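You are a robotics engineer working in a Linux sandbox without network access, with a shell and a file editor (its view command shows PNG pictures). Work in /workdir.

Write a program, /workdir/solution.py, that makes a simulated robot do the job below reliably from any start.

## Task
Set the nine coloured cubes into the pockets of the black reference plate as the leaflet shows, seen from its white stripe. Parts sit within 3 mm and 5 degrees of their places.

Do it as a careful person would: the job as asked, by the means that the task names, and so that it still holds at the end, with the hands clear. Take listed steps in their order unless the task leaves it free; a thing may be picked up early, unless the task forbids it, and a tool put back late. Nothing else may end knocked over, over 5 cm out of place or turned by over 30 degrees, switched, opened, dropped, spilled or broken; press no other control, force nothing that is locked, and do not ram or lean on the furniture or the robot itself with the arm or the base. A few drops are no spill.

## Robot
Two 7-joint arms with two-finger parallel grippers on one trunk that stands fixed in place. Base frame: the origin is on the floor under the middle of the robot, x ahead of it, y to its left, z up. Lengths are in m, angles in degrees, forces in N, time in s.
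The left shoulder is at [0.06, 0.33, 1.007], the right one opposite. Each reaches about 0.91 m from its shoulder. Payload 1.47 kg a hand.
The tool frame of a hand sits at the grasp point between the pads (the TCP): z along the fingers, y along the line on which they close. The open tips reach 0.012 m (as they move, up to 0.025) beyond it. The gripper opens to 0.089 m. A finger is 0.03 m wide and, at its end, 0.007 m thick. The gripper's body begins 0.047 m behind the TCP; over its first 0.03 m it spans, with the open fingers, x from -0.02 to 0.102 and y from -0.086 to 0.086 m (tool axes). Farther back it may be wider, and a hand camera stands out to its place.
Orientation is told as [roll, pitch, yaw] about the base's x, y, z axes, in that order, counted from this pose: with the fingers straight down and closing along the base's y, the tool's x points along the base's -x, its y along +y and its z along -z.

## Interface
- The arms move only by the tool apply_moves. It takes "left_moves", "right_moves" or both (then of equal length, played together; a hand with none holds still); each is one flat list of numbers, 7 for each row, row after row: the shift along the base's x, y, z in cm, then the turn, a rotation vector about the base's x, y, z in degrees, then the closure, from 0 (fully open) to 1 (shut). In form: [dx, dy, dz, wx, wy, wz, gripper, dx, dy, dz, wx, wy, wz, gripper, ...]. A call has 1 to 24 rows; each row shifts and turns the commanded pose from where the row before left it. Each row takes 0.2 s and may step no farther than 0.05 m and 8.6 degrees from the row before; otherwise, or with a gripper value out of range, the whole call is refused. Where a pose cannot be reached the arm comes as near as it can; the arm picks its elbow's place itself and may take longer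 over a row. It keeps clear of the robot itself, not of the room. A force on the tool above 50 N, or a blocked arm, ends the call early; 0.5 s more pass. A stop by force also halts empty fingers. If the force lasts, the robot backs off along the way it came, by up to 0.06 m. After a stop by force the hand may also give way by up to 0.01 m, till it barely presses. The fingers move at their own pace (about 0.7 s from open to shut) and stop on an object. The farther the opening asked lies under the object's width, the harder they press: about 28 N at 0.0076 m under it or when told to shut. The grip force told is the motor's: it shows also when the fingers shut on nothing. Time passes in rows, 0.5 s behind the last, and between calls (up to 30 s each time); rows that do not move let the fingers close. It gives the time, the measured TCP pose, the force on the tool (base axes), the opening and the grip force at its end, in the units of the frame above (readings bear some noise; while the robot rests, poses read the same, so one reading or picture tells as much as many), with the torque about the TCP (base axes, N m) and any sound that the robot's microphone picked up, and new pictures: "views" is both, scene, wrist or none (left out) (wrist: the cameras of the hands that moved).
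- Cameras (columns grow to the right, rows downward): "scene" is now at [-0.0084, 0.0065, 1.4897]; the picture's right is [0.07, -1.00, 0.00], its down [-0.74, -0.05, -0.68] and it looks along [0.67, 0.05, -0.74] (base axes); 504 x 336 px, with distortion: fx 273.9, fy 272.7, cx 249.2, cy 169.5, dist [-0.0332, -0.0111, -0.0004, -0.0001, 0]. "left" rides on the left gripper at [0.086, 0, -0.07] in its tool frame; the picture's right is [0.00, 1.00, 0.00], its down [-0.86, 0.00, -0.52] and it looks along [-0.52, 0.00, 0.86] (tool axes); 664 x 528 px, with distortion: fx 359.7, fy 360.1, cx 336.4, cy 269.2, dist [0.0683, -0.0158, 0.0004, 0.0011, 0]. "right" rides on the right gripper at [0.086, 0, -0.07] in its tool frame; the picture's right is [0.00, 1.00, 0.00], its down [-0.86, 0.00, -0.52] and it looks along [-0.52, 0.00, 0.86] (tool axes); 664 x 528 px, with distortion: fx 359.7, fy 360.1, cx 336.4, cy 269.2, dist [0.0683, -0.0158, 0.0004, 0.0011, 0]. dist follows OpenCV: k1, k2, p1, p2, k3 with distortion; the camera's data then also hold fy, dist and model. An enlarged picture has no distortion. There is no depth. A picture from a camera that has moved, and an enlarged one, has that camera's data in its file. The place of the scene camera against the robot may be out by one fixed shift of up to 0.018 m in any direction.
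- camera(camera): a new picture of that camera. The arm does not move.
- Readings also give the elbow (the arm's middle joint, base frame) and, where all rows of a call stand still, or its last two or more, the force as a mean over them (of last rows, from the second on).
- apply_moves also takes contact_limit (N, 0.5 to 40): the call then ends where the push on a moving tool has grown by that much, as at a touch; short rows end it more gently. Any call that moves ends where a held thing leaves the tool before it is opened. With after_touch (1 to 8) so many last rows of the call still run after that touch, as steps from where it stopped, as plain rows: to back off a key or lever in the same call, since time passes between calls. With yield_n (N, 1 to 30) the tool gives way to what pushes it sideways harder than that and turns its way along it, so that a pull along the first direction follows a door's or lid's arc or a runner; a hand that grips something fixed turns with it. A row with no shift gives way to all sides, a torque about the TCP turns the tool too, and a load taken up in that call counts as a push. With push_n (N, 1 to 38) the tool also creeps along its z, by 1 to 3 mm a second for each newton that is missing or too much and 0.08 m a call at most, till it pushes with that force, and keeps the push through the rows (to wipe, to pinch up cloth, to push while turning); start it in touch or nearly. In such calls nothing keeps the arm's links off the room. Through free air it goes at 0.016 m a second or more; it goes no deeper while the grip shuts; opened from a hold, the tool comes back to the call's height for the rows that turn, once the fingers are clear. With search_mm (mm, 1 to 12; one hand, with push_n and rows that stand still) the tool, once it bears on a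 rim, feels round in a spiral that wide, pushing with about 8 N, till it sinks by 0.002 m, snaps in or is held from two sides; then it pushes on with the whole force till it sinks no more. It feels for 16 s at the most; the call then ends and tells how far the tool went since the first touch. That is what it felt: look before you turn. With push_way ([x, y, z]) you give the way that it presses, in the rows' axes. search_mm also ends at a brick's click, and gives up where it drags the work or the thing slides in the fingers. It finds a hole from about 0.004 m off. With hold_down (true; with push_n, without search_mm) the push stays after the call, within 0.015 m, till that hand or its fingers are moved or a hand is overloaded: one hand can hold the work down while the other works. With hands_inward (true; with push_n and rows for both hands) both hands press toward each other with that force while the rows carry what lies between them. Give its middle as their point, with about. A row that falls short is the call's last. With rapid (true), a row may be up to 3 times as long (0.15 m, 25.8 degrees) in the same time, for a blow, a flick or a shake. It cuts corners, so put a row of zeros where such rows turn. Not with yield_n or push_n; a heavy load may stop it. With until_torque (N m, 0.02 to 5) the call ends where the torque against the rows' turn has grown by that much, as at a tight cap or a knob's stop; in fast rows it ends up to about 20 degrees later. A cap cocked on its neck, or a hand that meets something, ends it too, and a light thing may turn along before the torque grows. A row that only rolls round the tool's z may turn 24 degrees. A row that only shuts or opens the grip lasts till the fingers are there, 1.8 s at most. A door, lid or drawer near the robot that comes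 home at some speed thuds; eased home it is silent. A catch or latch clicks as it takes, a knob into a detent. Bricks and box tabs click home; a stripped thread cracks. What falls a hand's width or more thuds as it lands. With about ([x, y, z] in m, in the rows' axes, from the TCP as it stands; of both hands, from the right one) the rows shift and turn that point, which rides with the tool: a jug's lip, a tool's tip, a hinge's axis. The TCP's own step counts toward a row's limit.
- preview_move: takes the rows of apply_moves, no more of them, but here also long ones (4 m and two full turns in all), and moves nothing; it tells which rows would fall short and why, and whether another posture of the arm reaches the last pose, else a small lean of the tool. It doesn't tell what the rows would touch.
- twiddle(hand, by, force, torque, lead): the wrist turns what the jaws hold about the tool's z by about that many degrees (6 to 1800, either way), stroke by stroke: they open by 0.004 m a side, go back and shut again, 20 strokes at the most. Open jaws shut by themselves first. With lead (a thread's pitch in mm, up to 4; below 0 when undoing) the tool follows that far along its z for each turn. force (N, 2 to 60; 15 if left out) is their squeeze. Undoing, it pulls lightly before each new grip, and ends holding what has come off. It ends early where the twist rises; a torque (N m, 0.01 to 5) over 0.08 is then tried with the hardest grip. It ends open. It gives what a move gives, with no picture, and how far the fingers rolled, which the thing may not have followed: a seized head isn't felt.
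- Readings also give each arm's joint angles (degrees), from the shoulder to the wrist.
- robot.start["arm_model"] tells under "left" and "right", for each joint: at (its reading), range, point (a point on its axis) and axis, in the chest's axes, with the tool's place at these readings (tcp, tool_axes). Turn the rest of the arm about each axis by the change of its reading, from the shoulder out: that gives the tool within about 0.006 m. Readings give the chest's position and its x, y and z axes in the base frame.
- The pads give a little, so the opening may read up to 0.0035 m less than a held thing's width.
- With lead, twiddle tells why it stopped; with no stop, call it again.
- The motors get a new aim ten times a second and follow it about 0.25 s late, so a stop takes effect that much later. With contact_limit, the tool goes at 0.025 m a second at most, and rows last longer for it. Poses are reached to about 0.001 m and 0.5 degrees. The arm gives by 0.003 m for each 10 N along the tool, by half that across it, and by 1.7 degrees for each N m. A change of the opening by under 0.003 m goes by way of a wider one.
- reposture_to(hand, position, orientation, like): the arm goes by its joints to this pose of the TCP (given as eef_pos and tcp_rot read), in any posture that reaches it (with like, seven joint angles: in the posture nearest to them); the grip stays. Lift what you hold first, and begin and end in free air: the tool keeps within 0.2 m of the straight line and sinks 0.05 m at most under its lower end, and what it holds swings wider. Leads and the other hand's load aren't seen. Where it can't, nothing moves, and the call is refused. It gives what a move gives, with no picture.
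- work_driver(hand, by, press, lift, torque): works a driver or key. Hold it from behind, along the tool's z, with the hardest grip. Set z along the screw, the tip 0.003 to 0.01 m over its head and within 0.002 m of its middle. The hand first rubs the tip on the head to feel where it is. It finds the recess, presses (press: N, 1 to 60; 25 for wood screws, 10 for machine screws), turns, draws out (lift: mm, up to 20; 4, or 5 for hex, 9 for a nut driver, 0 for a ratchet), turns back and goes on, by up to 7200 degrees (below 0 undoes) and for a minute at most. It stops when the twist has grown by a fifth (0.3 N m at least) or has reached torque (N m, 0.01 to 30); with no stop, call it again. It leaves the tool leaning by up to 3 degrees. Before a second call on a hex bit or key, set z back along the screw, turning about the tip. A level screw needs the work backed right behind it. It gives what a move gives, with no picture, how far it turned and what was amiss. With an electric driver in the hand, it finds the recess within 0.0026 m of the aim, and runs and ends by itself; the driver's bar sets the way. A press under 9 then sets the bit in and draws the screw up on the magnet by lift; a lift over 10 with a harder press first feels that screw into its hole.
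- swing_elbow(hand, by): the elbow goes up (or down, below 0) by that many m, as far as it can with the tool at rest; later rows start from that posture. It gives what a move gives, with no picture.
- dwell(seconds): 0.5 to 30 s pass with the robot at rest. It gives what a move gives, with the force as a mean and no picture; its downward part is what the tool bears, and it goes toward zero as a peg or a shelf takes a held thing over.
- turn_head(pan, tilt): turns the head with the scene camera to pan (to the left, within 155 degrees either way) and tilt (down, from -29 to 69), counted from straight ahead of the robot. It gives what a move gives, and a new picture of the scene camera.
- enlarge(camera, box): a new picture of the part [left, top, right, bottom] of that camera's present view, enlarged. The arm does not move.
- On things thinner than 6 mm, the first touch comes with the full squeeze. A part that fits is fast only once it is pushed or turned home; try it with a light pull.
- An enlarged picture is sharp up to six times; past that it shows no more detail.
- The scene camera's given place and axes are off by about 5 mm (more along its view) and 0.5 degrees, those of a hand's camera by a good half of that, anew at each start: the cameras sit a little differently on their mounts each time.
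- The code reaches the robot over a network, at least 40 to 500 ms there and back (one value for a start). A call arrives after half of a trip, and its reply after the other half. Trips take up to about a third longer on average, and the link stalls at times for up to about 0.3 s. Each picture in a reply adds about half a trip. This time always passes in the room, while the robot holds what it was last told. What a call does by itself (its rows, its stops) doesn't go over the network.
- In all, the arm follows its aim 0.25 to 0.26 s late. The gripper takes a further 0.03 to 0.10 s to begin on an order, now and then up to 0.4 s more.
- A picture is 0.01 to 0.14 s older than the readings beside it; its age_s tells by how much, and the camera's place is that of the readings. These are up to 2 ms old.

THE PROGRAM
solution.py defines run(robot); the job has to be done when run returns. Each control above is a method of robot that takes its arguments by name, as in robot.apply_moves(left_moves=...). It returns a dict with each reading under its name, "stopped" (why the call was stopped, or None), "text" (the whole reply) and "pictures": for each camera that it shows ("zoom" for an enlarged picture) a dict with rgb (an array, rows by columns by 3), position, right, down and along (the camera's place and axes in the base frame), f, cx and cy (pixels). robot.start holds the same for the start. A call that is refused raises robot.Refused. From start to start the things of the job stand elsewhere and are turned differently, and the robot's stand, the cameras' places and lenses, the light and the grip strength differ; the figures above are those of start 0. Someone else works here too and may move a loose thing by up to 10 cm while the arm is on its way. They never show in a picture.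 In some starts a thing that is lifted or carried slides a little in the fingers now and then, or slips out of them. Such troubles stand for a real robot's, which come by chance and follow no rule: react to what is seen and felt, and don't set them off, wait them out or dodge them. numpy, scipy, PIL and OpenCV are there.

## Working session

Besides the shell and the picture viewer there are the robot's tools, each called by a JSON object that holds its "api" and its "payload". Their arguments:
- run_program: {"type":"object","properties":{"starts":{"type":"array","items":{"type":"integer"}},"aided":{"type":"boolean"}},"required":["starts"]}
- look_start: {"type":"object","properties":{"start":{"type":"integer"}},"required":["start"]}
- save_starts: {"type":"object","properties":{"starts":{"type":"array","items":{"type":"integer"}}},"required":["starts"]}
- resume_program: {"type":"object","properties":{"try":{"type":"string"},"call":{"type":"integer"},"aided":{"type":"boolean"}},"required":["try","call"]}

Start 0 reads:
t: 0.0
left_eef_pos: [0.3857, 0.2558, 1.0992]
left_tcp_rot: [0.0, -0.1, 0.0]
left_contact_force: [0.3, 0.1, -1.4]
left_wrist_torque: [-0.02, 0.01, -0.03]
left_width: 0.0891
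left_gripper_force: 0.1
left_joint angles: [83.3, -46.9, -43.5, 119.1, -30.6, 97.5, -134.0]
left_elbow: [0.0723, 0.5218, 1.2348]
right_eef_pos: [0.3727, -0.1202, 1.1781]
right_tcp_rot: [0.0, 0.0, 0.0]
right_contact_force: [-1.2, 1.2, 0.6]
right_wrist_torque: [-0.01, -0.01, -0.01]
right_width: 0.0889
right_gripper_force: 0.0
right_joint angles: [56.7, -16.7, -17.8, 98.2, -5.1, 97.8, -141.1]
right_elbow: [0.0551, -0.3673, 1.2994]
chest position: [-0.0, -0.0002, 1.007]
chest axes: [[1.0, -0.0002, 0.0], [0.0002, 1.0, 0.0], [0.0, 0.0, 1.0]]
head pan, tilt: [4.0, 47.5]
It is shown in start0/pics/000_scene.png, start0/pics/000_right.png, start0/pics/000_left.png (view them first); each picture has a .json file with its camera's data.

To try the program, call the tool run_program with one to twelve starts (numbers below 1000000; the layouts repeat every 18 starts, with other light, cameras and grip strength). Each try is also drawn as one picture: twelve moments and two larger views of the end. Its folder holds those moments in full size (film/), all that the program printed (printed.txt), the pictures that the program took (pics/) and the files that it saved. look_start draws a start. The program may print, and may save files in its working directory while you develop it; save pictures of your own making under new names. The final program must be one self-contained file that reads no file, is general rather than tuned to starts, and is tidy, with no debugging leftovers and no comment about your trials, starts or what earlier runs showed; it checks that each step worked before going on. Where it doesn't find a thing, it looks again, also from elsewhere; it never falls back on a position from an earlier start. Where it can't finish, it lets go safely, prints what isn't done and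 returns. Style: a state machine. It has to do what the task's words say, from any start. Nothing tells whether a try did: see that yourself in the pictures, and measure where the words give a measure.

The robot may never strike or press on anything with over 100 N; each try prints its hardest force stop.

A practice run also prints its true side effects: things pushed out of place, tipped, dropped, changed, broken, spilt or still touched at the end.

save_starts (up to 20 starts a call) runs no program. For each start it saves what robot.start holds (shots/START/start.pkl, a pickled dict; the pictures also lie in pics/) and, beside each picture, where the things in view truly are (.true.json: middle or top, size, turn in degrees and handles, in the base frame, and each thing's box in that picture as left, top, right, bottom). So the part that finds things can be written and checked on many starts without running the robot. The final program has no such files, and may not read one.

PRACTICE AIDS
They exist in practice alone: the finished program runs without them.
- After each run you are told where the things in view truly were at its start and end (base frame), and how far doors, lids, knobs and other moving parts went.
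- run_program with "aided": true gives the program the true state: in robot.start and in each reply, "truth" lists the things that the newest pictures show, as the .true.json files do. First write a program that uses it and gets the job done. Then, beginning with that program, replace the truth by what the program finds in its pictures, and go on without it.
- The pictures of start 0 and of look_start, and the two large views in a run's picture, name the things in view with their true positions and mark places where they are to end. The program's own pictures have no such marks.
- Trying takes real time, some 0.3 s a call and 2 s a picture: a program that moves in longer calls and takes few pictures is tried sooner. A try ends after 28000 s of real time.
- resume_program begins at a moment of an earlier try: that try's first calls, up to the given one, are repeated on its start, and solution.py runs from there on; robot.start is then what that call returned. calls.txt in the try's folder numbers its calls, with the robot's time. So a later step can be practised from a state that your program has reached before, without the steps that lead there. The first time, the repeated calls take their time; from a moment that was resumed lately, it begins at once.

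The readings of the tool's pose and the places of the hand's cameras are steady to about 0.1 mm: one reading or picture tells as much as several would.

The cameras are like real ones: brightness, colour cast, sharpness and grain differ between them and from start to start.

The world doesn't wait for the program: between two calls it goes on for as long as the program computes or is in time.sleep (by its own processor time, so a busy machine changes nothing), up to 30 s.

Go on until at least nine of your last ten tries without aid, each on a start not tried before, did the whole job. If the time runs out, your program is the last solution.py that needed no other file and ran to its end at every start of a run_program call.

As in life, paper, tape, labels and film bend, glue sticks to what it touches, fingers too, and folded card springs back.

```bash
cd /workdir; ls -laR . | head -50; cat start0/pics/*.json; nproc; free -g; python3 -c "import cv2, scipy, numpy; print(cv2.__version__, scipy.__version__, numpy.__version__)"
```

```text
.:
total 16
drwxr-xr-x  4 agent agent 4096 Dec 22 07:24 .
drwxr-xr-x 22 root  root  4096 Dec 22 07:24 ..
drwxr-xr-x  2 agent agent 4096 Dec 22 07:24 pics
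drwxr-xr-x  3 agent agent 4096 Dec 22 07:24 start0

./pics:
total 8
drwxr-xr-x 2 agent agent 4096 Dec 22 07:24 .
drwxr-xr-x 4 agent agent 4096 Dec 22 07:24 ..

./start0:
total 12
drwxr-xr-x 3 agent agent 4096 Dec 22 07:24 .
drwxr-xr-x 4 agent agent 4096 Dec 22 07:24 ..
drwxr-xr-x 2 agent agent 4096 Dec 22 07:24 pics

./start0/pics:
total 1060
drwxr-xr-x 2 agent agent   4096 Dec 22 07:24 .
drwxr-xr-x 3 agent agent   4096 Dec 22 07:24 ..
-rw-r--r-- 1 agent agent    270 Jan  1  1970 000_left.json
-rw-r--r-- 1 agent agent 404658 Jan  1  1970 000_left.png
-rw-r--r-- 1 agent agent    274 Jan  1  1970 000_right.json
-rw-r--r-- 1 agent agent 410560 Jan  1  1970 000_right.png
-rw-r--r-- 1 agent agent    280 Jan  1  1970 000_scene.json
-rw-r--r-- 1 agent agent 245337 Jan  1  1970 000_scene.png
{"position": [0.2991, 0.2561, 1.1701], "right": [-0.0005, 1.0, 0.0008], "down": [0.8553, -0.0, 0.5182], "along": [0.5182, 0.001, -0.8552], "f": 359.7, "cx": 336.4, "cy": 269.2, "fy": 360.1, "dist": [0.0683, -0.0158, 0.0004, 0.0011, 0], "model": "radial", "age_s": 0.115}{"position": [0.2865, -0.1203, 1.2473], "right": [0.0003, 1.0, 0.0003], "down": [0.8563, -0.0003, 0.5164], "along": [0.5164, 0.0001, -0.8563], "f": 359.7, "cx": 336.4, "cy": 269.2, "fy": 360.1, "dist": [0.0683, -0.0158, 0.0004, 0.0011, 0], "model": "radial", "age_s": 0.092}{"position": [-0.0084, 0.0065, 1.4897], "right": [0.0697, -0.9976, 0.0], "down": [-0.7357, -0.0514, -0.6754], "along": [0.6737, 0.0471, -0.7375], "f": 273.9, "cx": 249.2, "cy": 169.5, "fy": 272.7, "dist": [-0.0332, -0.0111, -0.0004, -0.0001, 0], "model": "radial", "age_s": 0.084}2
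               total        used        free      shared  buff/cache   available
Mem:               3           0           3           0           0           3
Swap:              0           0           0
4.12.0 1.16.1 2.3.5
```

View /workdir/start0/pics/000_scene.png

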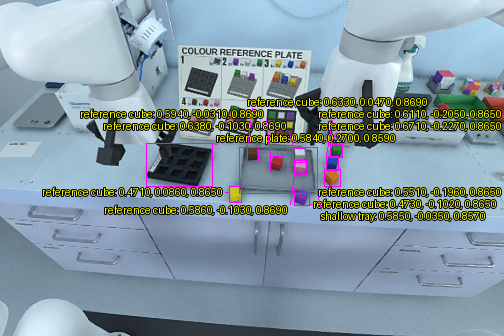

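View /workdir/start0/pics/000_right.png

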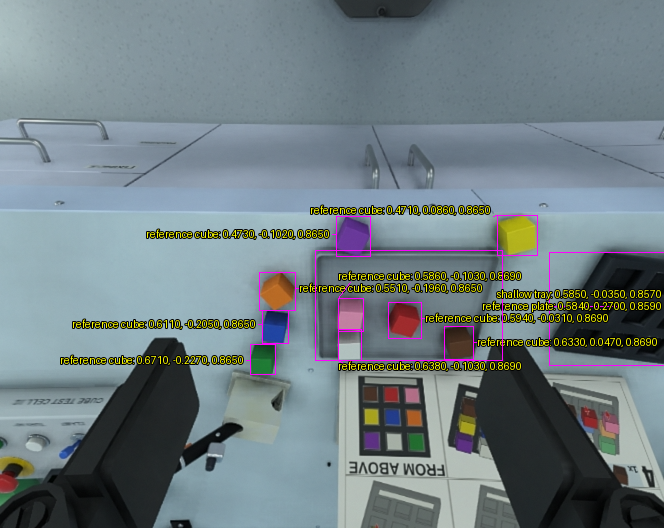

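View /workdir/start0/pics/000_left.png

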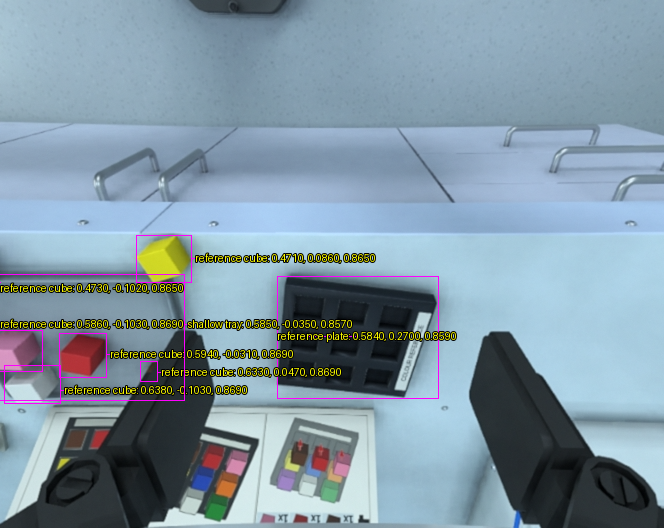

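{"api": "save_starts", "payload": {"starts": [0,1,2,3,4,5,6,7,8,9,10,11,12,13,14,15,16,17]}}

```text
shots/0: start.pkl, pics/000_scene.true.json, pics/000_right.true.json, pics/000_left.true.json
shots/1: start.pkl, pics/000_scene.true.json, pics/000_right.true.json, pics/000_left.true.json
shots/2: start.pkl, pics/000_scene.true.json, pics/000_right.true.json, pics/000_left.true.json
shots/3: start.pkl, pics/000_scene.true.json, pics/000_right.true.json, pics/000_left.true.json
shots/4: start.pkl, pics/000_scene.true.json, pics/000_right.true.json, pics/000_left.true.json
shots/5: start.pkl, pics/000_scene.true.json, pics/000_right.true.json, pics/000_left.true.json
shots/6: start.pkl, pics/000_scene.true.json, pics/000_right.true.json, pics/000_left.true.json
shots/7: start.pkl, pics/000_scene.true.json, pics/000_right.true.json, pics/000_left.true.json
shots/8: start.pkl, pics/000_scene.true.json, pics/000_right.true.json, pics/000_left.true.json
shots/9: start.pkl, pics/000_scene.true.json, pics/000_right.true.json, pics/000_left.true.json
shots/10: start.pkl, pics/000_scene.true.json, pics/000_right.true.json, pics/000_left.true.json
shots/11: start.pkl, pics/000_scene.true.json, pics/000_right.true.json, pics/000_left.true.json
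shots/12: start.pkl, pics/000_scene.true.json, pics/000_right.true.json, pics/000_left.true.json
shots/13: start.pkl, pics/000_scene.true.json, pics/000_right.true.json, pics/000_left.true.json
shots/14: start.pkl, pics/000_scene.true.json, pics/000_right.true.json, pics/000_left.true.json
shots/15: start.pkl, pics/000_scene.true.json, pics/000_right.true.json, pics/000_left.true.json
shots/16: start.pkl, pics/000_scene.true.json, pics/000_right.true.json, pics/000_left.true.json
shots/17: start.pkl, pics/000_scene.true.json, pics/000_right.true.json, pics/000_left.true.json
```

{"api": "look_start", "payload": {"start": 1}}

```text
t: 0.0
left_eef_pos: [0.3591, 0.2914, 1.1827]
left_tcp_rot: [-0.1, -0.1, -0.1]
left_contact_force: [-0.5, 0.1, -0.2]
left_wrist_torque: [0.02, -0.02, 0.01]
left_width: 0.0888
left_gripper_force: 0.0
left_joint angles: [73.5, -42.7, -35.1, 106.5, -24.3, 108.8, -142.1]
left_elbow: [0.0413, 0.4971, 1.2514]
right_eef_pos: [0.463, 0.0045, 1.1026]
right_tcp_rot: [0.0, 0.0, 0.0]
right_contact_force: [-0.5, 0.5, 0.8]
right_wrist_torque: [0.02, -0.01, 0.04]
right_width: 0.0887
right_gripper_force: 0.1
right_joint angles: [29.0, 10.1, 12.3, 82.5, -2.1, 87.6, -138.8]
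right_elbow: [0.1441, -0.2716, 1.2871]
chest position: [-0.0001, 0.0001, 1.007]
chest axes: [[1.0, -0.0002, 0.0], [0.0002, 1.0, 0.0], [0.0, 0.0, 1.0]]
head pan, tilt: [11.1, 48.8]
pictures: runs/002_start1/pics/000_scene.png, runs/002_start1/pics/000_right.png, runs/002_start1/pics/000_left.png
```

```bash
cd /workdir; ls -R shots/0 runs | head -40; cat shots/0/pics/000_scene.true.json; echo; python3 -c "
import pickle
d=pickle.load(open('shots/0/start.pkl','rb'))
for k,v in d.items():
    if k=='pictures':
        for c,p in v.items(): print(c,{a:(b.shape if a=='rgb' else b) for a,b in p.items()})
    else: print(k,':',v)
"
```

```text
runs:
002_start1

runs/002_start1:
pics

runs/002_start1/pics:
000_left.json
000_left.png
000_right.json
000_right.png
000_scene.json
000_scene.png

shots/0:
pics
start.pkl

shots/0/pics:
000_left.json
000_left.png
000_left.true.json
000_right.json
000_right.png
000_right.true.json
000_scene.json
000_scene.png
000_scene.true.json
{"time_s": 0.0, "things": [{"name": "reference plate", "centre": [0.584, 0.27, 0.859], "size": [0.149, 0.161, 0.019], "yaw": 172.0, "tilt": 0, "foot_top_z": [0.85, 0.869], "box": [146, 143, 212, 186]}, {"name": "reference cube", "centre": [0.671, -0.227, 0.865], "size": [0.03, 0.03, 0.03], "yaw": 177.0, "tilt": 0, "foot_top_z": [0.85, 0.88], "box": [330, 144, 342, 157]}, {"name": "reference cube", "centre": [0.638, -0.103, 0.869], "size": [0.03, 0.03, 0.03], "yaw": -88.0, "tilt": 0, "foot_top_z": [0.854, 0.884], "box": [293, 148, 305, 162]}, {"name": "reference cube", "centre": [0.473, -0.102, 0.865], "size": [0.03, 0.03, 0.03], "yaw": 157.0, "tilt": 0, "foot_top_z": [0.85, 0.88], "box": [294, 189, 309, 205]}, {"name": "reference cube", "centre": [0.551, -0.196, 0.865], "size": [0.03, 0.03, 0.03], "yaw": 34.0,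 "tilt": 0, "foot_top_z": [0.85, 0.88], "box": [324, 169, 340, 186]}, {"name": "reference cube", "centre": [0.611, -0.205, 0.865], "size": [0.03, 0.03, 0.03], "yaw": -100.0, "tilt": 0, "foot_top_z": [0.85, 0.88], "box": [326, 156, 338, 170]}, {"name": "reference cube", "centre": [0.471, 0.086, 0.865], "size": [0.03, 0.03, 0.03], "yaw": -73.0, "tilt": 0, "foot_top_z": [0.85, 0.88], "box": [229, 186, 241, 202]}, {"name": "reference cube", "centre": [0.586, -0.103, 0.869], "size": [0.03, 0.03, 0.03], "yaw": -95.0, "tilt": 0, "foot_top_z": [0.854, 0.884], "box": [294, 160, 306, 174]}, {"name": "reference cube", "centre": [0.594, -0.031, 0.869], "size": [0.03, 0.03, 0.03], "yaw": -18.0, "tilt": 0, "foot_top_z": [0.854, 0.884], "box": [270, 156, 283, 171]}, {"name": "reference cube", "centre": [0.633, 0.047, 0.869], "size": [0.03, 0.03, 0.03], "yaw": -168.0, "tilt": 0, "foot_top_z": [0.854, 0.884], "box": [247, 147, 258, 161]}, {"name": "shallow tray", "centre": [0.585, -0.035, 0.857], "size": [0.225, 0.175, 0.014], "yaw": -90.0, "tilt": 0, "foot_top_z": [0.85, 0.864], "box": [239, 147, 317, 193]}]}
stopped : None
text : t: 0.0
left_eef_pos: [0.3857, 0.2558, 1.0992]
left_tcp_rot: [0.0, -0.1, 0.0]
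left_contact_force: [0.3, 0.1, -1.4]
left_wrist_torque: [-0.02, 0.01, -0.03]
left_width: 0.0891
left_gripper_force: 0.1
left_joint angles: [83.3, -46.9, -43.5, 119.1, -30.6, 97.5, -134.0]
left_elbow: [0.0723, 0.5218, 1.2348]
right_eef_pos: [0.3727, -0.1202, 1.1781]
right_tcp_rot: [0.0, 0.0, 0.0]
right_contact_force: [-1.2, 1.2, 0.6]
right_wrist_torque: [-0.01, -0.01, -0.01]
right_width: 0.0889
right_gripper_force: 0.0
right_joint angles: [56.7, -16.7, -17.8, 98.2, -5.1, 97.8, -141.1]
right_elbow: [0.0551, -0.3673, 1.2994]
chest position: [-0.0, -0.0002, 1.007]
chest axes: [[1.0, -0.0002, 0.0], [0.0002, 1.0, 0.0], [0.0, 0.0, 1.0]]
head pan, tilt: [4.0, 47.5]
t : 0.0
left_eef_pos : [0.3857, 0.2558, 1.0992]
left_tcp_rot : [0.0, -0.1, 0.0]
left_contact_force : [0.3, 0.1, -1.4]
left_wrist_torque : [-0.02, 0.01, -0.03]
left_width : 0.0891
left_gripper_force : 0.1
left_joint angles : [83.3, -46.9, -43.5, 119.1, -30.6, 97.5, -134.0]
left_elbow : [0.0723, 0.5218, 1.2348]
right_eef_pos : [0.3727, -0.1202, 1.1781]
right_tcp_rot : [0.0, 0.0, 0.0]
right_contact_force : [-1.2, 1.2, 0.6]
right_wrist_torque : [-0.01, -0.01, -0.01]
right_width : 0.0889
right_gripper_force : 0.0
right_joint angles : [56.7, -16.7, -17.8, 98.2, -5.1, 97.8, -141.1]
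right_elbow : [0.0551, -0.3673, 1.2994]
chest position : [-0.0, -0.0002, 1.007]
chest axes : [[1.0, -0.0002, 0.0], [0.0002, 1.0, 0.0], [0.0, 0.0, 1.0]]
head pan, tilt : [4.0, 47.5]
scene {'position': array([-0.0084,  0.0065,  1.4897]), 'right': array([ 0.0697, -0.9976,  0.    ]), 'down': array([-0.7357, -0.0514, -0.6754]), 'along': array([ 0.6737,  0.0471, -0.7375]), 'f': 273.9, 'cx': 249.2, 'cy': 169.5, 'fy': 272.7, 'dist': array([-0.0332, -0.0111, -0.0004, -0.0001,  0.    ]), 'model': 'radial', 'age_s': 0.084, 'rgb': (336, 504, 3)}
right {'position': array([ 0.2865, -0.1203,  1.2473]), 'right': array([3.e-04, 1.e+00, 3.e-04]), 'down': array([ 8.563e-01, -3.000e-04,  5.164e-01]), 'along': array([ 5.164e-01,  1.000e-04, -8.563e-01]), 'f': 359.7, 'cx': 336.4, 'cy': 269.2, 'fy': 360.1, 'dist': array([ 0.0683, -0.0158,  0.0004,  0.0011,  0.    ]), 'model': 'radial', 'age_s': 0.092, 'rgb': (528, 664, 3)}
left {'position': array([0.2991, 0.2561, 1.1701]), 'right': array([-5.e-04,  1.e+00,  8.e-04]), 'down': array([ 0.8553, -0.    ,  0.5182]), 'along': array([ 0.5182,  0.001 , -0.8552]), 'f': 359.7, 'cx': 336.4, 'cy': 269.2, 'fy': 360.1, 'dist': array([ 0.0683, -0.0158,  0.0004,  0.0011,  0.    ]), 'model': 'radial', 'age_s': 0.115, 'rgb': (528, 664, 3)}
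arm_model : {'left': {'at': [83.29, -46.9, -43.47, 119.07, -30.56, 97.48, -134.03], 'range': [[-175.0, 175.0], [-116.0, 118.0], [-175.0, 175.0], [-3.0, 181.0], [-175.0, 175.0], [-95.0, 178.0], [-175.0, 175.0]], 'point': [[0.06, 0.33, 0.0], [0.06, 0.33, 0.0], [0.035, 0.5425, 0.2002], [0.0739, 0.5209, 0.228], [0.3321, 0.3104, 0.3392], [0.3321, 0.3104, 0.3392], [0.3852, 0.2559, 0.2422]], 'axis': [[0.0, 0.0, -1.0], [0.9931, 0.1169, 0.0], [0.0853, -0.7252, -0.6832], [0.6659, 0.5516, -0.5023], [-0.6893, 0.7125, -0.1312], [0.7186, 0.6954, 0.0019], [-0.002, -0.0006, 1.0]], 'slides': [False, False, False, False, False, False, False], 'tcp': [0.3855, 0.256, 0.0924], 'tool_axes': [[-1.0, -0.0006, -0.002], [-0.0006, 1.0, 0.0006], [0.002, 0.0006, -1.0]]}, 'right': {'at': [56.67, -16.73, -17.76, 98.19, -5.09, 97.75, -141.06], 'range': [[-175.0, 175.0], [-116.0, 118.0], [-175.0, 175.0], [-3.0, 181.0], [-175.0, 175.0], [-95.0, 178.0], [-175.0, 175.0]], 'point': [[0.06, -0.33, 0.0], [0.06, -0.33, 0.0], [0.0137, -0.4005, 0.2806], [0.0534, -0.3693, 0.295], [0.3136, -0.1679, 0.4177], [0.3136, -0.1679, 0.4177], [0.3727, -0.1202, 0.3207]], 'axis': [[0.0, 0.0, 1.0], [-0.8355, 0.5495, 0.0], [-0.1582, -0.2405, 0.9577], [-0.6351, 0.7674, 0.0878], [0.7709, 0.6225, 0.1349], [-0.6283, 0.778, 0.0], [0.0, 0.0, -1.0]], 'slides': [False, False, False, False, False, False, False], 'tcp': [0.3727, -0.1202, 0.1709], 'tool_axes': [[-1.0, 0.0002, 0.0], [0.0002, 1.0, 0.0], [0.0, 0.0, -1.0]]}}
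```

View /workdir/runs/002_start1/pics/000_scene.png

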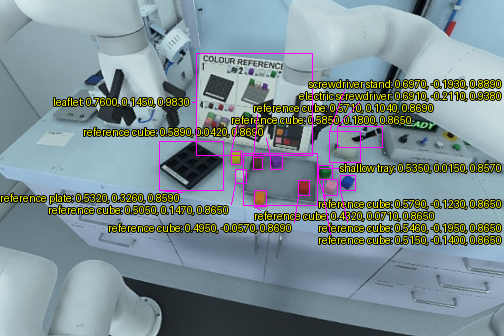

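```bash
cd /workdir; mkdir -p dev; cat > dev/mont.py <<'E'
import pickle, numpy as np, cv2, json
ims=[]
for s in range(18):
    d=pickle.load(open(f'shots/{s}/start.pkl','rb'))
    im=d['pictures']['scene']['rgb'][:,:,::-1].copy()
    cv2.putText(im,str(s),(5,330),0,0.8,(0,255,255),2)
    ims.append(im)
for k in range(2):
    m=np.vstack([np.hstack(ims[k*9+r*3:k*9+r*3+3]) for r in range(3)])
    cv2.imwrite(f'dev/m{k}.png',m)
for s in range(18):
    th={}
    d=pickle.load(open(f'shots/{s}/start.pkl','rb'))
    for c in ['scene','left','right']:
        for t in json.load(open(f'shots/{s}/pics/000_{c}.true.json'))['things']:
            th[(t['name'],tuple(t['centre']))]=t
    print('---',s,d['left_eef_pos'],d['right_eef_pos'],d['head pan, tilt'], d['chest position'])
    cs=[]
    for t in th.values():
        if t['name']=='reference cube': cs.append((t['centre'],t['yaw']))
        else: print('  ',t['name'],t['centre'],t['size'],t['yaw'],t['tilt'],t['foot_top_z'], {k:v for k,v in t.items() if k not in ('name','centre','size','yaw','tilt','foot_top_z','box')})
    print('  ',len(cs),' '.join('(%.3f,%.3f,%.3f)'%tuple(c[0]) for c in cs))
E
python3 dev/mont.py
```

```text
--- 0 [0.3857, 0.2558, 1.0992] [0.3727, -0.1202, 1.1781] [4.0, 47.5] [-0.0, -0.0002, 1.007]
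   reference plate [0.584, 0.27, 0.859] [0.149, 0.161, 0.019] 172.0 0 [0.85, 0.869] {}
   shallow tray [0.585, -0.035, 0.857] [0.225, 0.175, 0.014] -90.0 0 [0.85, 0.864] {}
   9 (0.671,-0.227,0.865) (0.638,-0.103,0.869) (0.473,-0.102,0.865) (0.551,-0.196,0.865) (0.611,-0.205,0.865) (0.471,0.086,0.865) (0.586,-0.103,0.869) (0.594,-0.031,0.869) (0.633,0.047,0.869)
--- 1 [0.3591, 0.2914, 1.1827] [0.463, 0.0045, 1.1026] [11.1, 48.8] [-0.0001, 0.0001, 1.007]
   reference plate [0.532, 0.326, 0.859] [0.149, 0.161, 0.019] -118.0 0 [0.85, 0.869] {}
   shallow tray [0.535, 0.015, 0.857] [0.225, 0.175, 0.014] -90.0 0 [0.85, 0.864] {}
   electric screwdriver [0.691, -0.211, 0.938] [0.043, 0.019, 0.16] 72.0 42 [0.864, 1.012] {}
   leaflet [0.76, 0.145, 0.983] [0.42, 0.193, 0.265] -92.0 0 [0.85, 1.115] {}Traceback (most recent call last):
  File "/workdir/dev/mont.py", line 21, in <module>
    else: print('  ',t['name'],t['centre'],t['size'],t['yaw'],t['tilt'],t['foot_top_z'], {k:v for k,v in t.items() if k not in ('name','centre','size','yaw','tilt','foot_top_z','box')})
                                           ~^^^^^^^^
KeyError: 'size'
```

View /workdir/dev/m0.png

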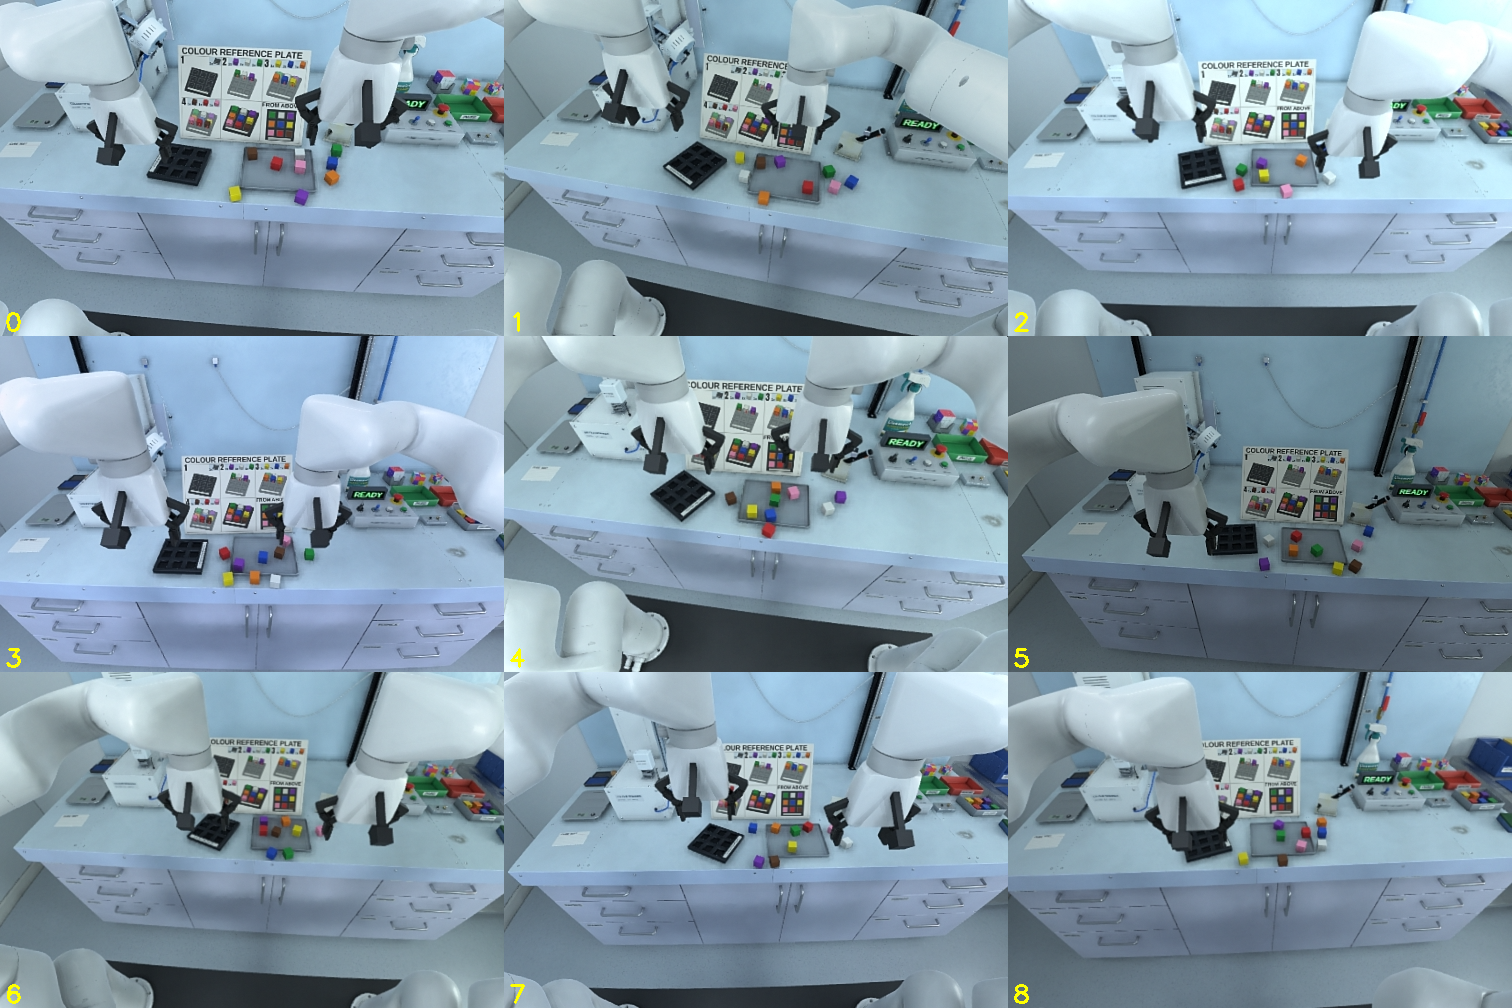

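View /workdir/dev/m1.png

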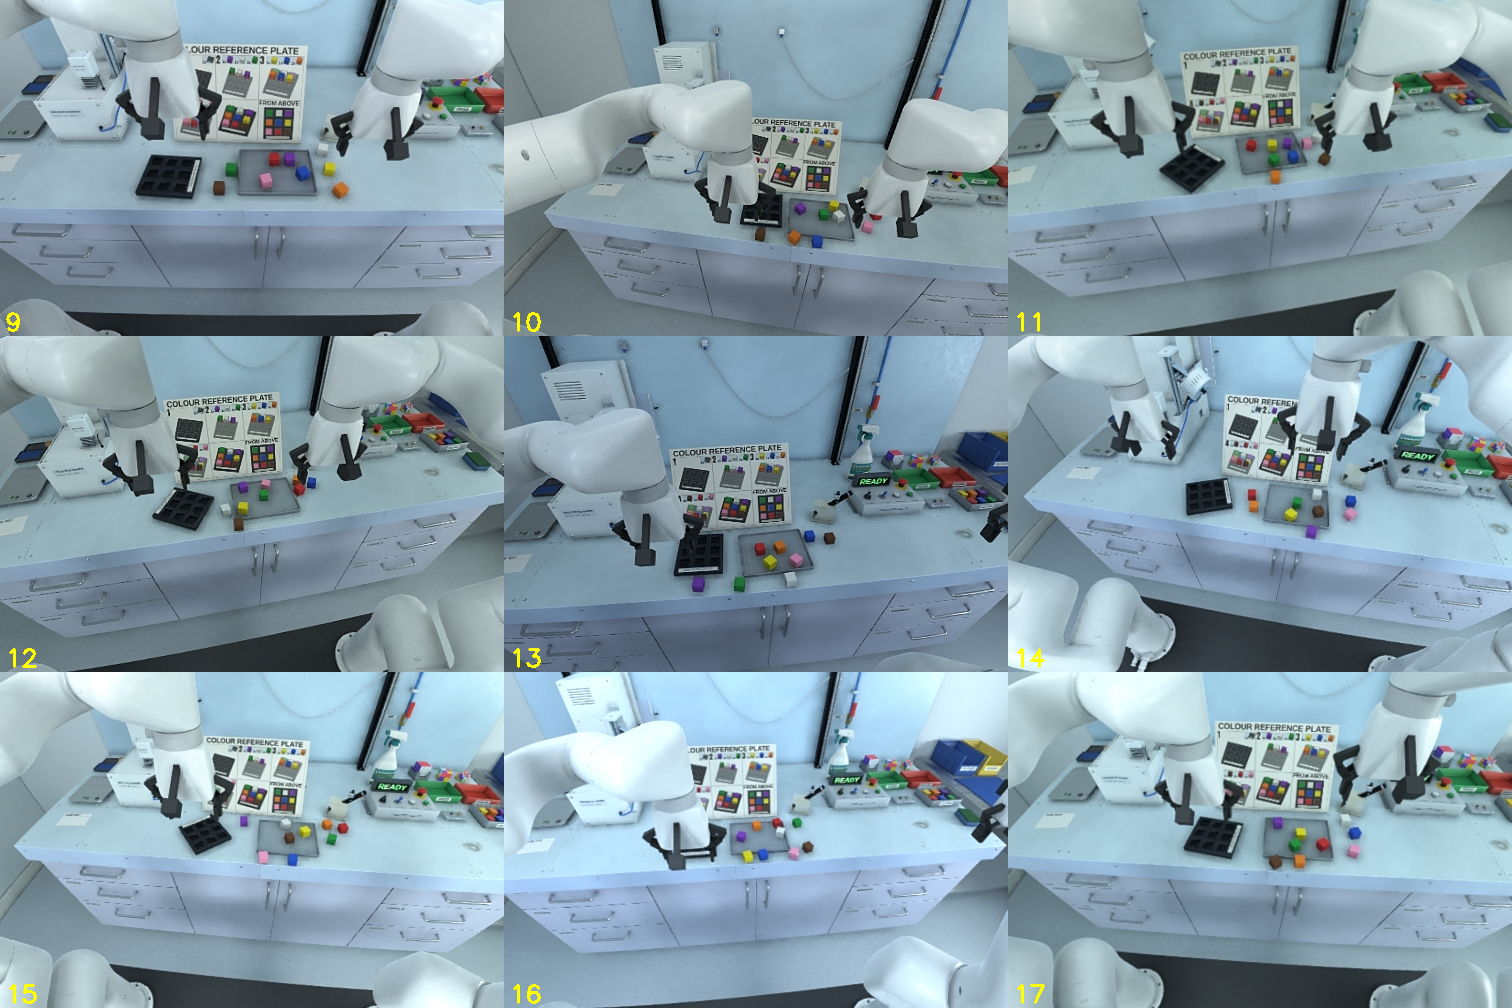

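```bash
cd /workdir; cat > dev/lst.py <<'E'
import pickle, numpy as np, cv2, json
for s in range(18):
    th={}
    d=pickle.load(open(f'shots/{s}/start.pkl','rb'))
    for c in ['scene','left','right']:
        for t in json.load(open(f'shots/{s}/pics/000_{c}.true.json'))['things']:
            th[(t['name'],tuple(t.get('centre',t.get('top',[0]))))]=t
    print('---',s,d['left_eef_pos'],d['right_eef_pos'],d['head pan, tilt'], d['left_tcp_rot'],d['right_tcp_rot'])
    cs=[]
    for t in th.values():
        if t['name']=='reference cube': cs.append((t['centre'],t['yaw']))
        else: print('  ',t['name'],*[v for k,v in t.items() if k not in ('name','box','tilt')])
    c=np.array([c[0] for c in cs])
    dd=np.linalg.norm(c[:,None,:2]-c[None,:,:2],axis=2)+np.eye(len(c))
    print('  ',len(cs),c.min(0),c.max(0),'mindist %.3f'%dd.min())
E
python3 dev/lst.py
cat > dev/m2.py <<'E'
import pickle, numpy as np, cv2, json
ims=[]
for s in [0,2,5,9,11,12,13,15,17]:
    d=pickle.load(open(f'shots/{s}/start.pkl','rb'))
    im=d['pictures']['scene']['rgb'][:,:,::-1].copy()
    b=[t['box'] for t in json.load(open(f'shots/{s}/pics/000_scene.true.json'))['things'] if t['name']=='leaflet']
    if not b: b=[[175,40,312,150]]
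    b=b[0]
    im=cv2.resize(im[b[1]:b[3],b[0]:b[2]],(500,400),interpolation=cv2.INTER_CUBIC)
    cv2.putText(im,str(s),(5,390),0,0.8,(0,255,255),2)
    ims.append(im)
cv2.imwrite('dev/m2.png',np.vstack([np.hstack(ims[r*3:r*3+3]) for r in range(3)]))
E
python3 dev/m2.py
```

```text
--- 0 [0.3857, 0.2558, 1.0992] [0.3727, -0.1202, 1.1781] [4.0, 47.5] [0.0, -0.1, 0.0] [0.0, 0.0, 0.0]
   reference plate [0.584, 0.27, 0.859] [0.149, 0.161, 0.019] 172.0 [0.85, 0.869]
   shallow tray [0.585, -0.035, 0.857] [0.225, 0.175, 0.014] -90.0 [0.85, 0.864]
   9 [ 0.471 -0.227  0.865] [0.671 0.086 0.869] mindist 0.052
--- 1 [0.3591, 0.2914, 1.1827] [0.463, 0.0045, 1.1026] [11.1, 48.8] [-0.1, -0.1, -0.1] [0.0, 0.0, 0.0]
   reference plate [0.532, 0.326, 0.859] [0.149, 0.161, 0.019] -118.0 [0.85, 0.869]
   shallow tray [0.535, 0.015, 0.857] [0.225, 0.175, 0.014] -90.0 [0.85, 0.864]
   electric screwdriver [0.691, -0.211, 0.938] [0.043, 0.019, 0.16] 72.0 [0.864, 1.012]
   leaflet [0.76, 0.145, 0.983] [0.42, 0.193, 0.265] -92.0 [0.85, 1.115]
   screwdriver button [0.675, -0.262, 0.965] [[0.674, -0.263, 0.963]] slides [0.23, 0.71, 0.66] -0.0 [0.0, 0.002]
   screwdriver stand [0.697, -0.193, 0.889] [0.09, 0.056, 0.077] -108.0 [0.85, 0.927]
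   screwdriver bit [0.705, -0.167, 0.867] turns [0.21, 0.63, -0.75] [0.706, -0.164, 0.864] 0.0 [0.0, 360.0]
   9 [ 0.432 -0.195  0.865] [0.589 0.18  0.869] mindist 0.063
--- 2 [0.3572, 0.1601, 1.1878] [0.3487, -0.1781, 1.1129] [0.4, 47.2] [0.0, 0.0, 0.0] [0.0, 0.0, 0.0]
   reference plate [0.581, 0.202, 0.859] [0.149, 0.161, 0.019] -73.0 [0.85, 0.869]
   shallow tray [0.585, -0.085, 0.857] [0.225, 0.175, 0.014] -90.0 [0.85, 0.864]
   screwdriver button [0.725, -0.362, 0.965] [[0.724, -0.363, 0.963]] slides [0.23, 0.71, 0.66] -0.0 [0.0, 0.002]
   9 [ 0.469 -0.306  0.865] [0.664 0.065 0.869] mindist 0.055
--- 3 [0.3341, 0.2044, 1.1825] [0.378, -0.1025, 1.1442] [1.0, 36.2] [0.0, 0.0, 0.0] [0.0, 0.0, 0.0]
   reference plate [0.575, 0.25, 0.859] [0.149, 0.161, 0.019] -1.0 [0.85, 0.869]
   shallow tray [0.585, -0.035, 0.857] [0.225, 0.175, 0.014] -90.0 [0.85, 0.864]
   electric screwdriver [0.741, -0.261, 0.938] [0.043, 0.019, 0.16] 72.0 [0.864, 1.012]
   9 [ 0.468 -0.195  0.865] [0.644 0.102 0.869] mindist 0.062
--- 4 [0.3343, 0.2037, 1.1458] [0.3887, -0.0464, 1.128] [7.6, 53.1] [0.0, 0.0, 0.0] [0.0, 0.0, 0.0]
   reference plate [0.479, 0.325, 0.859] [0.149, 0.161, 0.019] -33.0 [0.85, 0.869]
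   shallow tray [0.485, 0.015, 0.857] [0.225, 0.175, 0.014] -90.0 [0.85, 0.864]
   electric screwdriver [0.641, -0.211, 0.938] [0.043, 0.019, 0.16] 72.0 [0.864, 1.012]
   screwdriver stand [0.647, -0.193, 0.889] [0.09, 0.056, 0.077] -108.0 [0.85, 0.927]
   leaflet [0.706, 0.146, 0.983] [0.42, 0.193, 0.265] -88.0 [0.85, 1.115]
   9 [ 0.37  -0.199  0.865] [0.538 0.16  0.869] mindist 0.052
--- 5 [0.3482, 0.179, 1.1595] [0.3514, -0.6049, 1.109] [4.1, 35.1] [0.0, 0.0, 0.0] [0.0, 0.0, 0.0]
   reference plate [0.694, 0.15, 0.859] [0.149, 0.161, 0.019] -172.0 [0.85, 0.869]
   9 [ 0.57  -0.359  0.865] [0.766 0.034 0.869] mindist 0.060
--- 6 [0.3713, 0.1241, 1.1449] [0.3407, -0.1932, 1.1598] [3.3, 46.4] [0.0, 0.0, 0.0] [0.0, 0.0, 0.0]
   reference plate [0.634, 0.176, 0.859] [0.149, 0.161, 0.019] -113.0 [0.85, 0.869]
   shallow tray [0.635, -0.085, 0.857] [0.225, 0.175, 0.014] -90.0 [0.85, 0.864]
   9 [ 0.524 -0.293  0.865] [ 0.708 -0.019  0.869] mindist 0.050
--- 7 [0.3829, 0.0814, 1.1933] [0.3219, -0.2234, 1.1764] [-2.3, 45.5] [0.0, 0.0, 0.0] [0.0, 0.0, 0.0]
   reference plate [0.627, 0.118, 0.859] [0.149, 0.161, 0.019] -28.0 [0.85, 0.869]
   9 [ 0.521 -0.373  0.865] [ 0.697 -0.022  0.869] mindist 0.054
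--- 8 [0.3823, 0.0852, 1.142] [0.3165, -0.6381, 1.1538] [-2.6, 43.2] [0.0, 0.0, 0.0] [0.0, 0.0, 0.0]
   reference plate [0.678, 0.14, 0.859] [0.149, 0.161, 0.019] 18.0 [0.85, 0.869]
   9 [ 0.567 -0.303  0.865] [0.756 0.004 0.869] mindist 0.059
--- 9 [0.3713, 0.1239, 1.1584] [0.3935, -0.2437, 1.0943] [0.5, 49.3] [0.0, 0.0, 0.0] [0.0, 0.0, 0.0]
   reference plate [0.513, 0.227, 0.859] [0.149, 0.161, 0.019] -4.0 [0.85, 0.869]
   shallow tray [0.535, -0.085, 0.857] [0.225, 0.175, 0.014] -90.0 [0.85, 0.864]
   screwdriver button [0.675, -0.362, 0.965] [[0.674, -0.363, 0.963]] slides [0.23, 0.71, 0.66] -0.0 [0.0, 0.002]
   electric screwdriver [0.691, -0.311, 0.938] [0.043, 0.019, 0.16] 72.0 [0.864, 1.012]
   screwdriver stand [0.697, -0.293, 0.889] [0.09, 0.056, 0.077] -108.0 [0.85, 0.927]
   9 [ 0.458 -0.262  0.865] [0.619 0.079 0.869] mindist 0.047
--- 10 [0.3762, 0.1089, 1.1206] [0.4093, -0.2161, 1.0973] [8.4, 36.2] [0.0, 0.0, 0.0] [0.0, 0.0, 0.0]
   reference plate [0.648, 0.076, 0.859] [0.149, 0.161, 0.019] -88.0 [0.85, 0.869]
   shallow tray [0.635, -0.135, 0.857] [0.225, 0.175, 0.014] -90.0 [0.85, 0.864]
   electric screwdriver [0.791, -0.361, 0.938] [0.043, 0.019, 0.16] 72.0 [0.864, 1.012]
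   9 [ 0.52  -0.343  0.865] [0.693 0.068 0.869] mindist 0.053
--- 11 [0.3723, 0.1213, 1.1649] [0.374, -0.2723, 1.1157] [-9.2, 46.7] [0.0, 0.0, 0.0] [0.0, 0.0, 0.0]
   reference plate [0.612, 0.105, 0.859] [0.149, 0.161, 0.019] 44.0 [0.85, 0.869]
   shallow tray [0.648, -0.164, 0.857] [0.225, 0.175, 0.014] -88.0 [0.85, 0.864]
   9 [ 0.52  -0.349  0.865] [ 0.688 -0.102  0.869] mindist 0.054
--- 12 [0.3811, 0.0898, 1.1499] [0.3789, -0.2652, 1.1222] [-10.5, 47.7] [0.0, 0.0, 0.0] [0.1, -0.1, 0.0]
   reference plate [0.586, 0.096, 0.859] [0.149, 0.161, 0.019] 150.0 [0.85, 0.869]
   shallow tray [0.585, -0.185, 0.857] [0.225, 0.175, 0.014] -90.0 [0.85, 0.864]
   electric screwdriver [0.741, -0.411, 0.938] [0.043, 0.019, 0.16] 72.0 [0.864, 1.012]
   9 [ 0.473 -0.379  0.865] [ 0.643 -0.043  0.869] mindist 0.052
--- 13 [0.3651, 0.142, 1.1049] [0.3287, -0.627, 1.1067] [-6.1, 39.2] [0.0, 0.0, 0.0] [0.1, 0.0, 0.0]
   reference plate [0.555, 0.115, 0.859] [0.149, 0.161, 0.019] -91.0 [0.85, 0.869]
   shallow tray [0.544, -0.128, 0.857] [0.225, 0.175, 0.014] -87.0 [0.85, 0.864]
   clamp switch [0.731, -0.598, 0.926] [[0.728, -0.598, 0.932]] turns [0.0, 1.0, 0.0] [0.74, -0.598, 0.908] -25.0 [-25.0, 25.0]
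   data cable [0.728, 0.365, 0.969] [[0.811, 0.334, 1.054], [0.663, 0.424, 0.91], [0.661, 0.371, 0.926], [0.811, 0.326, 1.064]] 1.064
   9 [ 0.422 -0.33   0.865] [0.592 0.113 0.869] mindist 0.063
--- 14 [0.4134, 0.3597, 1.1292] [0.3898, -0.0386, 1.1998] [9.9, 49.4] [0.0, 0.0, 0.0] [0.0, 0.0, 0.0]
   reference plate [0.522, 0.291, 0.859] [0.149, 0.161, 0.019] 22.0 [0.85, 0.869]
   data cable [0.728, 0.465, 0.969] [[0.811, 0.434, 1.054], [0.663, 0.524, 0.91], [0.661, 0.471, 0.926], [0.811, 0.426, 1.064]] 1.064
   shallow tray [0.535, -0.035, 0.857] [0.225, 0.175, 0.014] -90.0 [0.85, 0.864]
   9 [ 0.42  -0.225  0.865] [0.588 0.132 0.869] mindist 0.058
--- 15 [0.3614, 0.151, 1.1824] [0.3311, -0.6249, 1.1753] [5.1, 46.2] [0.0, 0.0, 0.0] [0.0, 0.0, 0.0]
   reference plate [0.627, 0.232, 0.859] [0.149, 0.161, 0.019] 128.0 [0.85, 0.869]
   9 [ 0.518 -0.304  0.865] [0.713 0.087 0.869] mindist 0.062
--- 16 [0.3772, 0.105, 1.1017] [0.3423, -0.6138, 1.1423] [-5.4, 44.5] [0.0, 0.0, 0.0] [0.0, 0.0, 0.0]
   reference plate [0.675, 0.156, 0.859] [0.149, 0.161, 0.019] -90.0 [0.85, 0.869]
   shallow tray [0.685, -0.086, 0.857] [0.225, 0.175, 0.014] -90.0 [0.85, 0.864]
   9 [ 0.575 -0.264  0.865] [ 0.749 -0.018  0.869] mindist 0.057
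--- 17 [0.3606, 0.1527, 1.1184] [0.3528, -0.17, 1.2003] [3.5, 50.8] [0.0, 0.0, 0.0] [0.0, 0.0, 0.0]
   reference plate [0.521, 0.193, 0.859] [0.149, 0.161, 0.019] -9.0 [0.85, 0.869]
   shallow tray [0.535, -0.085, 0.857] [0.225, 0.175, 0.014] -90.0 [0.85, 0.864]
   9 [ 0.424 -0.282  0.865] [ 0.623 -0.014  0.869] mindist 0.053
```

View /workdir/dev/m2.png

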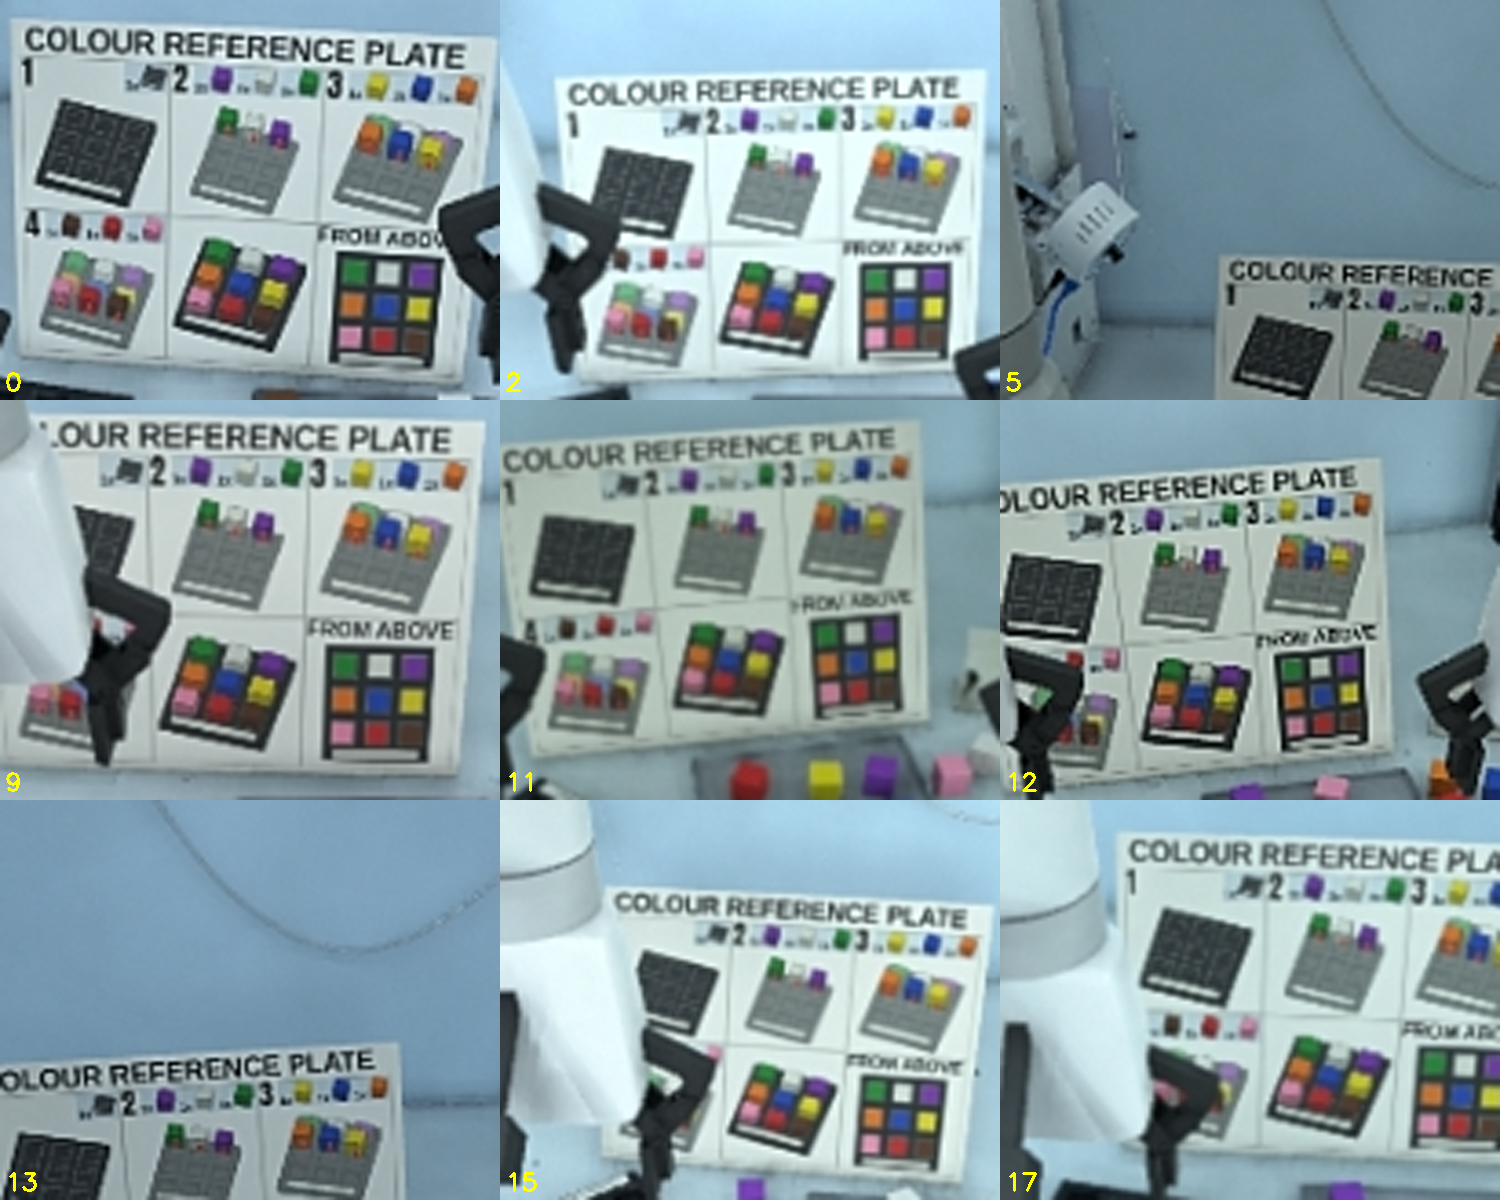

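```bash
cd /workdir; cat > dev/base.py <<'E'
import numpy as np, pickle, cv2
from scipy.spatial.transform import Rotation as Rot
R0=np.diag([-1.,1.,-1.])
def rpy(r,p,y): return Rot.from_euler('xyz',[r,p,y],degrees=True).as_matrix()@R0
class B:
    def __init__(s,robot):
        s.r=robot; s.last=robot.start; s.grip={'left':0.,'right':0.}; s.log=[]
    def pose(s,h): return np.array(s.last[h+'_eef_pos']), rpy(*s.last[h+'_tcp_rot'])
    def rows(s,h,p,R,g,step=0.04,ang=8.):
        p0,Rc=s.pose(h); d=np.array(p)-p0; w=Rot.from_matrix(R@Rc.T).as_rotvec(degrees=True)
        n=int(max(1,np.ceil(np.linalg.norm(d)/step),np.ceil(np.linalg.norm(w)/ang)))
        return [[*(d/n*100),*(w/n),g]]*n
    def go(s,h,p,R,g=None,views='none',step=0.04,**kw):
        if g is not None: s.grip[h]=g
        rows=s.rows(h,p,R,s.grip[h],step)
        while rows:
            c,rows=rows[:24],rows[24:]
            s.last=s.r.apply_moves(**{h+'_moves':[float(x) for r in c for x in r]},views=views if not rows else 'none',**kw)
        q,Q=s.pose(h)
        print('go',h,np.round(p,4),'err',np.round((q-p)*1000,1),np.round(Rot.from_matrix(Q@R.T).as_rotvec(degrees=True),2),s.last['stopped'],'t',s.last['t'],s.last[h+'_joint angles'],s.last[h+'_contact_force'],s.last[h+'_width'])
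        s.keep(s.last)
        return s.last
    def keep(s,d):
        if d.get('pictures'): s.log.append(d)
        return d
    def save(s): pickle.dump(s.log,open('log.pkl','wb'))
E
cat dev/base.py > solution.py; cat >> solution.py <<'E'
def run(robot):
    b=B(robot)
    print(robot.start.get('truth'))
    print([m for m in dir(robot) if not m.startswith('_')])
    P=np.array([0.584,0.27,0.869])
    b.go('right',[0.35,-0.45,1.15],rpy(0,0,0))
    # camera straight down above the plate
    R=rpy(0,31.2,0)
    print(R)
    cam=R@np.array([0.086,0,-0.07])
    d=b.go('left',P+[-0.03,0,0.22]-cam,R,views='both')
    print(d['text']); print(d.get('truth'))
    z=b.keep(robot.enlarge(camera='left',box=[200,180,480,440])); print({k:v for k,v in z['pictures']['zoom'].items() if k!='rgb'},z['pictures']['zoom']['rgb'].shape, z.keys())
    b.go('left',P+[0,0,0.06],rpy(0,0,0),views='both')
    b.go('left',P+[0,0,0.03],rpy(0,0,-8),g=0.55,views='both')
    b.go('left',P+[0,0,0.06],rpy(0,0,60),g=0.55,views='both')
    b.keep(robot.enlarge(camera='scene',box=[120,80,260,200]))
    b.go('left',P+[0,0,0.06],rpy(0,0,0),g=0.55,views='none')
    for tgt in [(0.75,0.15),(0.78,0.33),(0.7,0),(0.5,-0.2),(0.6,-0.15)]:
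        p0,_=b.pose('left')
        r=robot.preview_move(left_moves=[(tgt[0]-p0[0])*100,(tgt[1]-p0[1])*100,-5,0,0,0,0])
        print(tgt,r['text'],{k:v for k,v in r.items() if k!='text'})
    b.go('left',[0.35,0.5,1.15],rpy(0,0,0),g=0,views='scene')
    b.keep(robot.enlarge(camera='scene',box=[170,30,320,150]))
    b.keep(robot.enlarge(camera='scene',box=[300,80,420,180]))
    b.keep(robot.enlarge(camera='scene',box=[130,100,360,220]))
    b.save()
E
```

```text
(no output)
```

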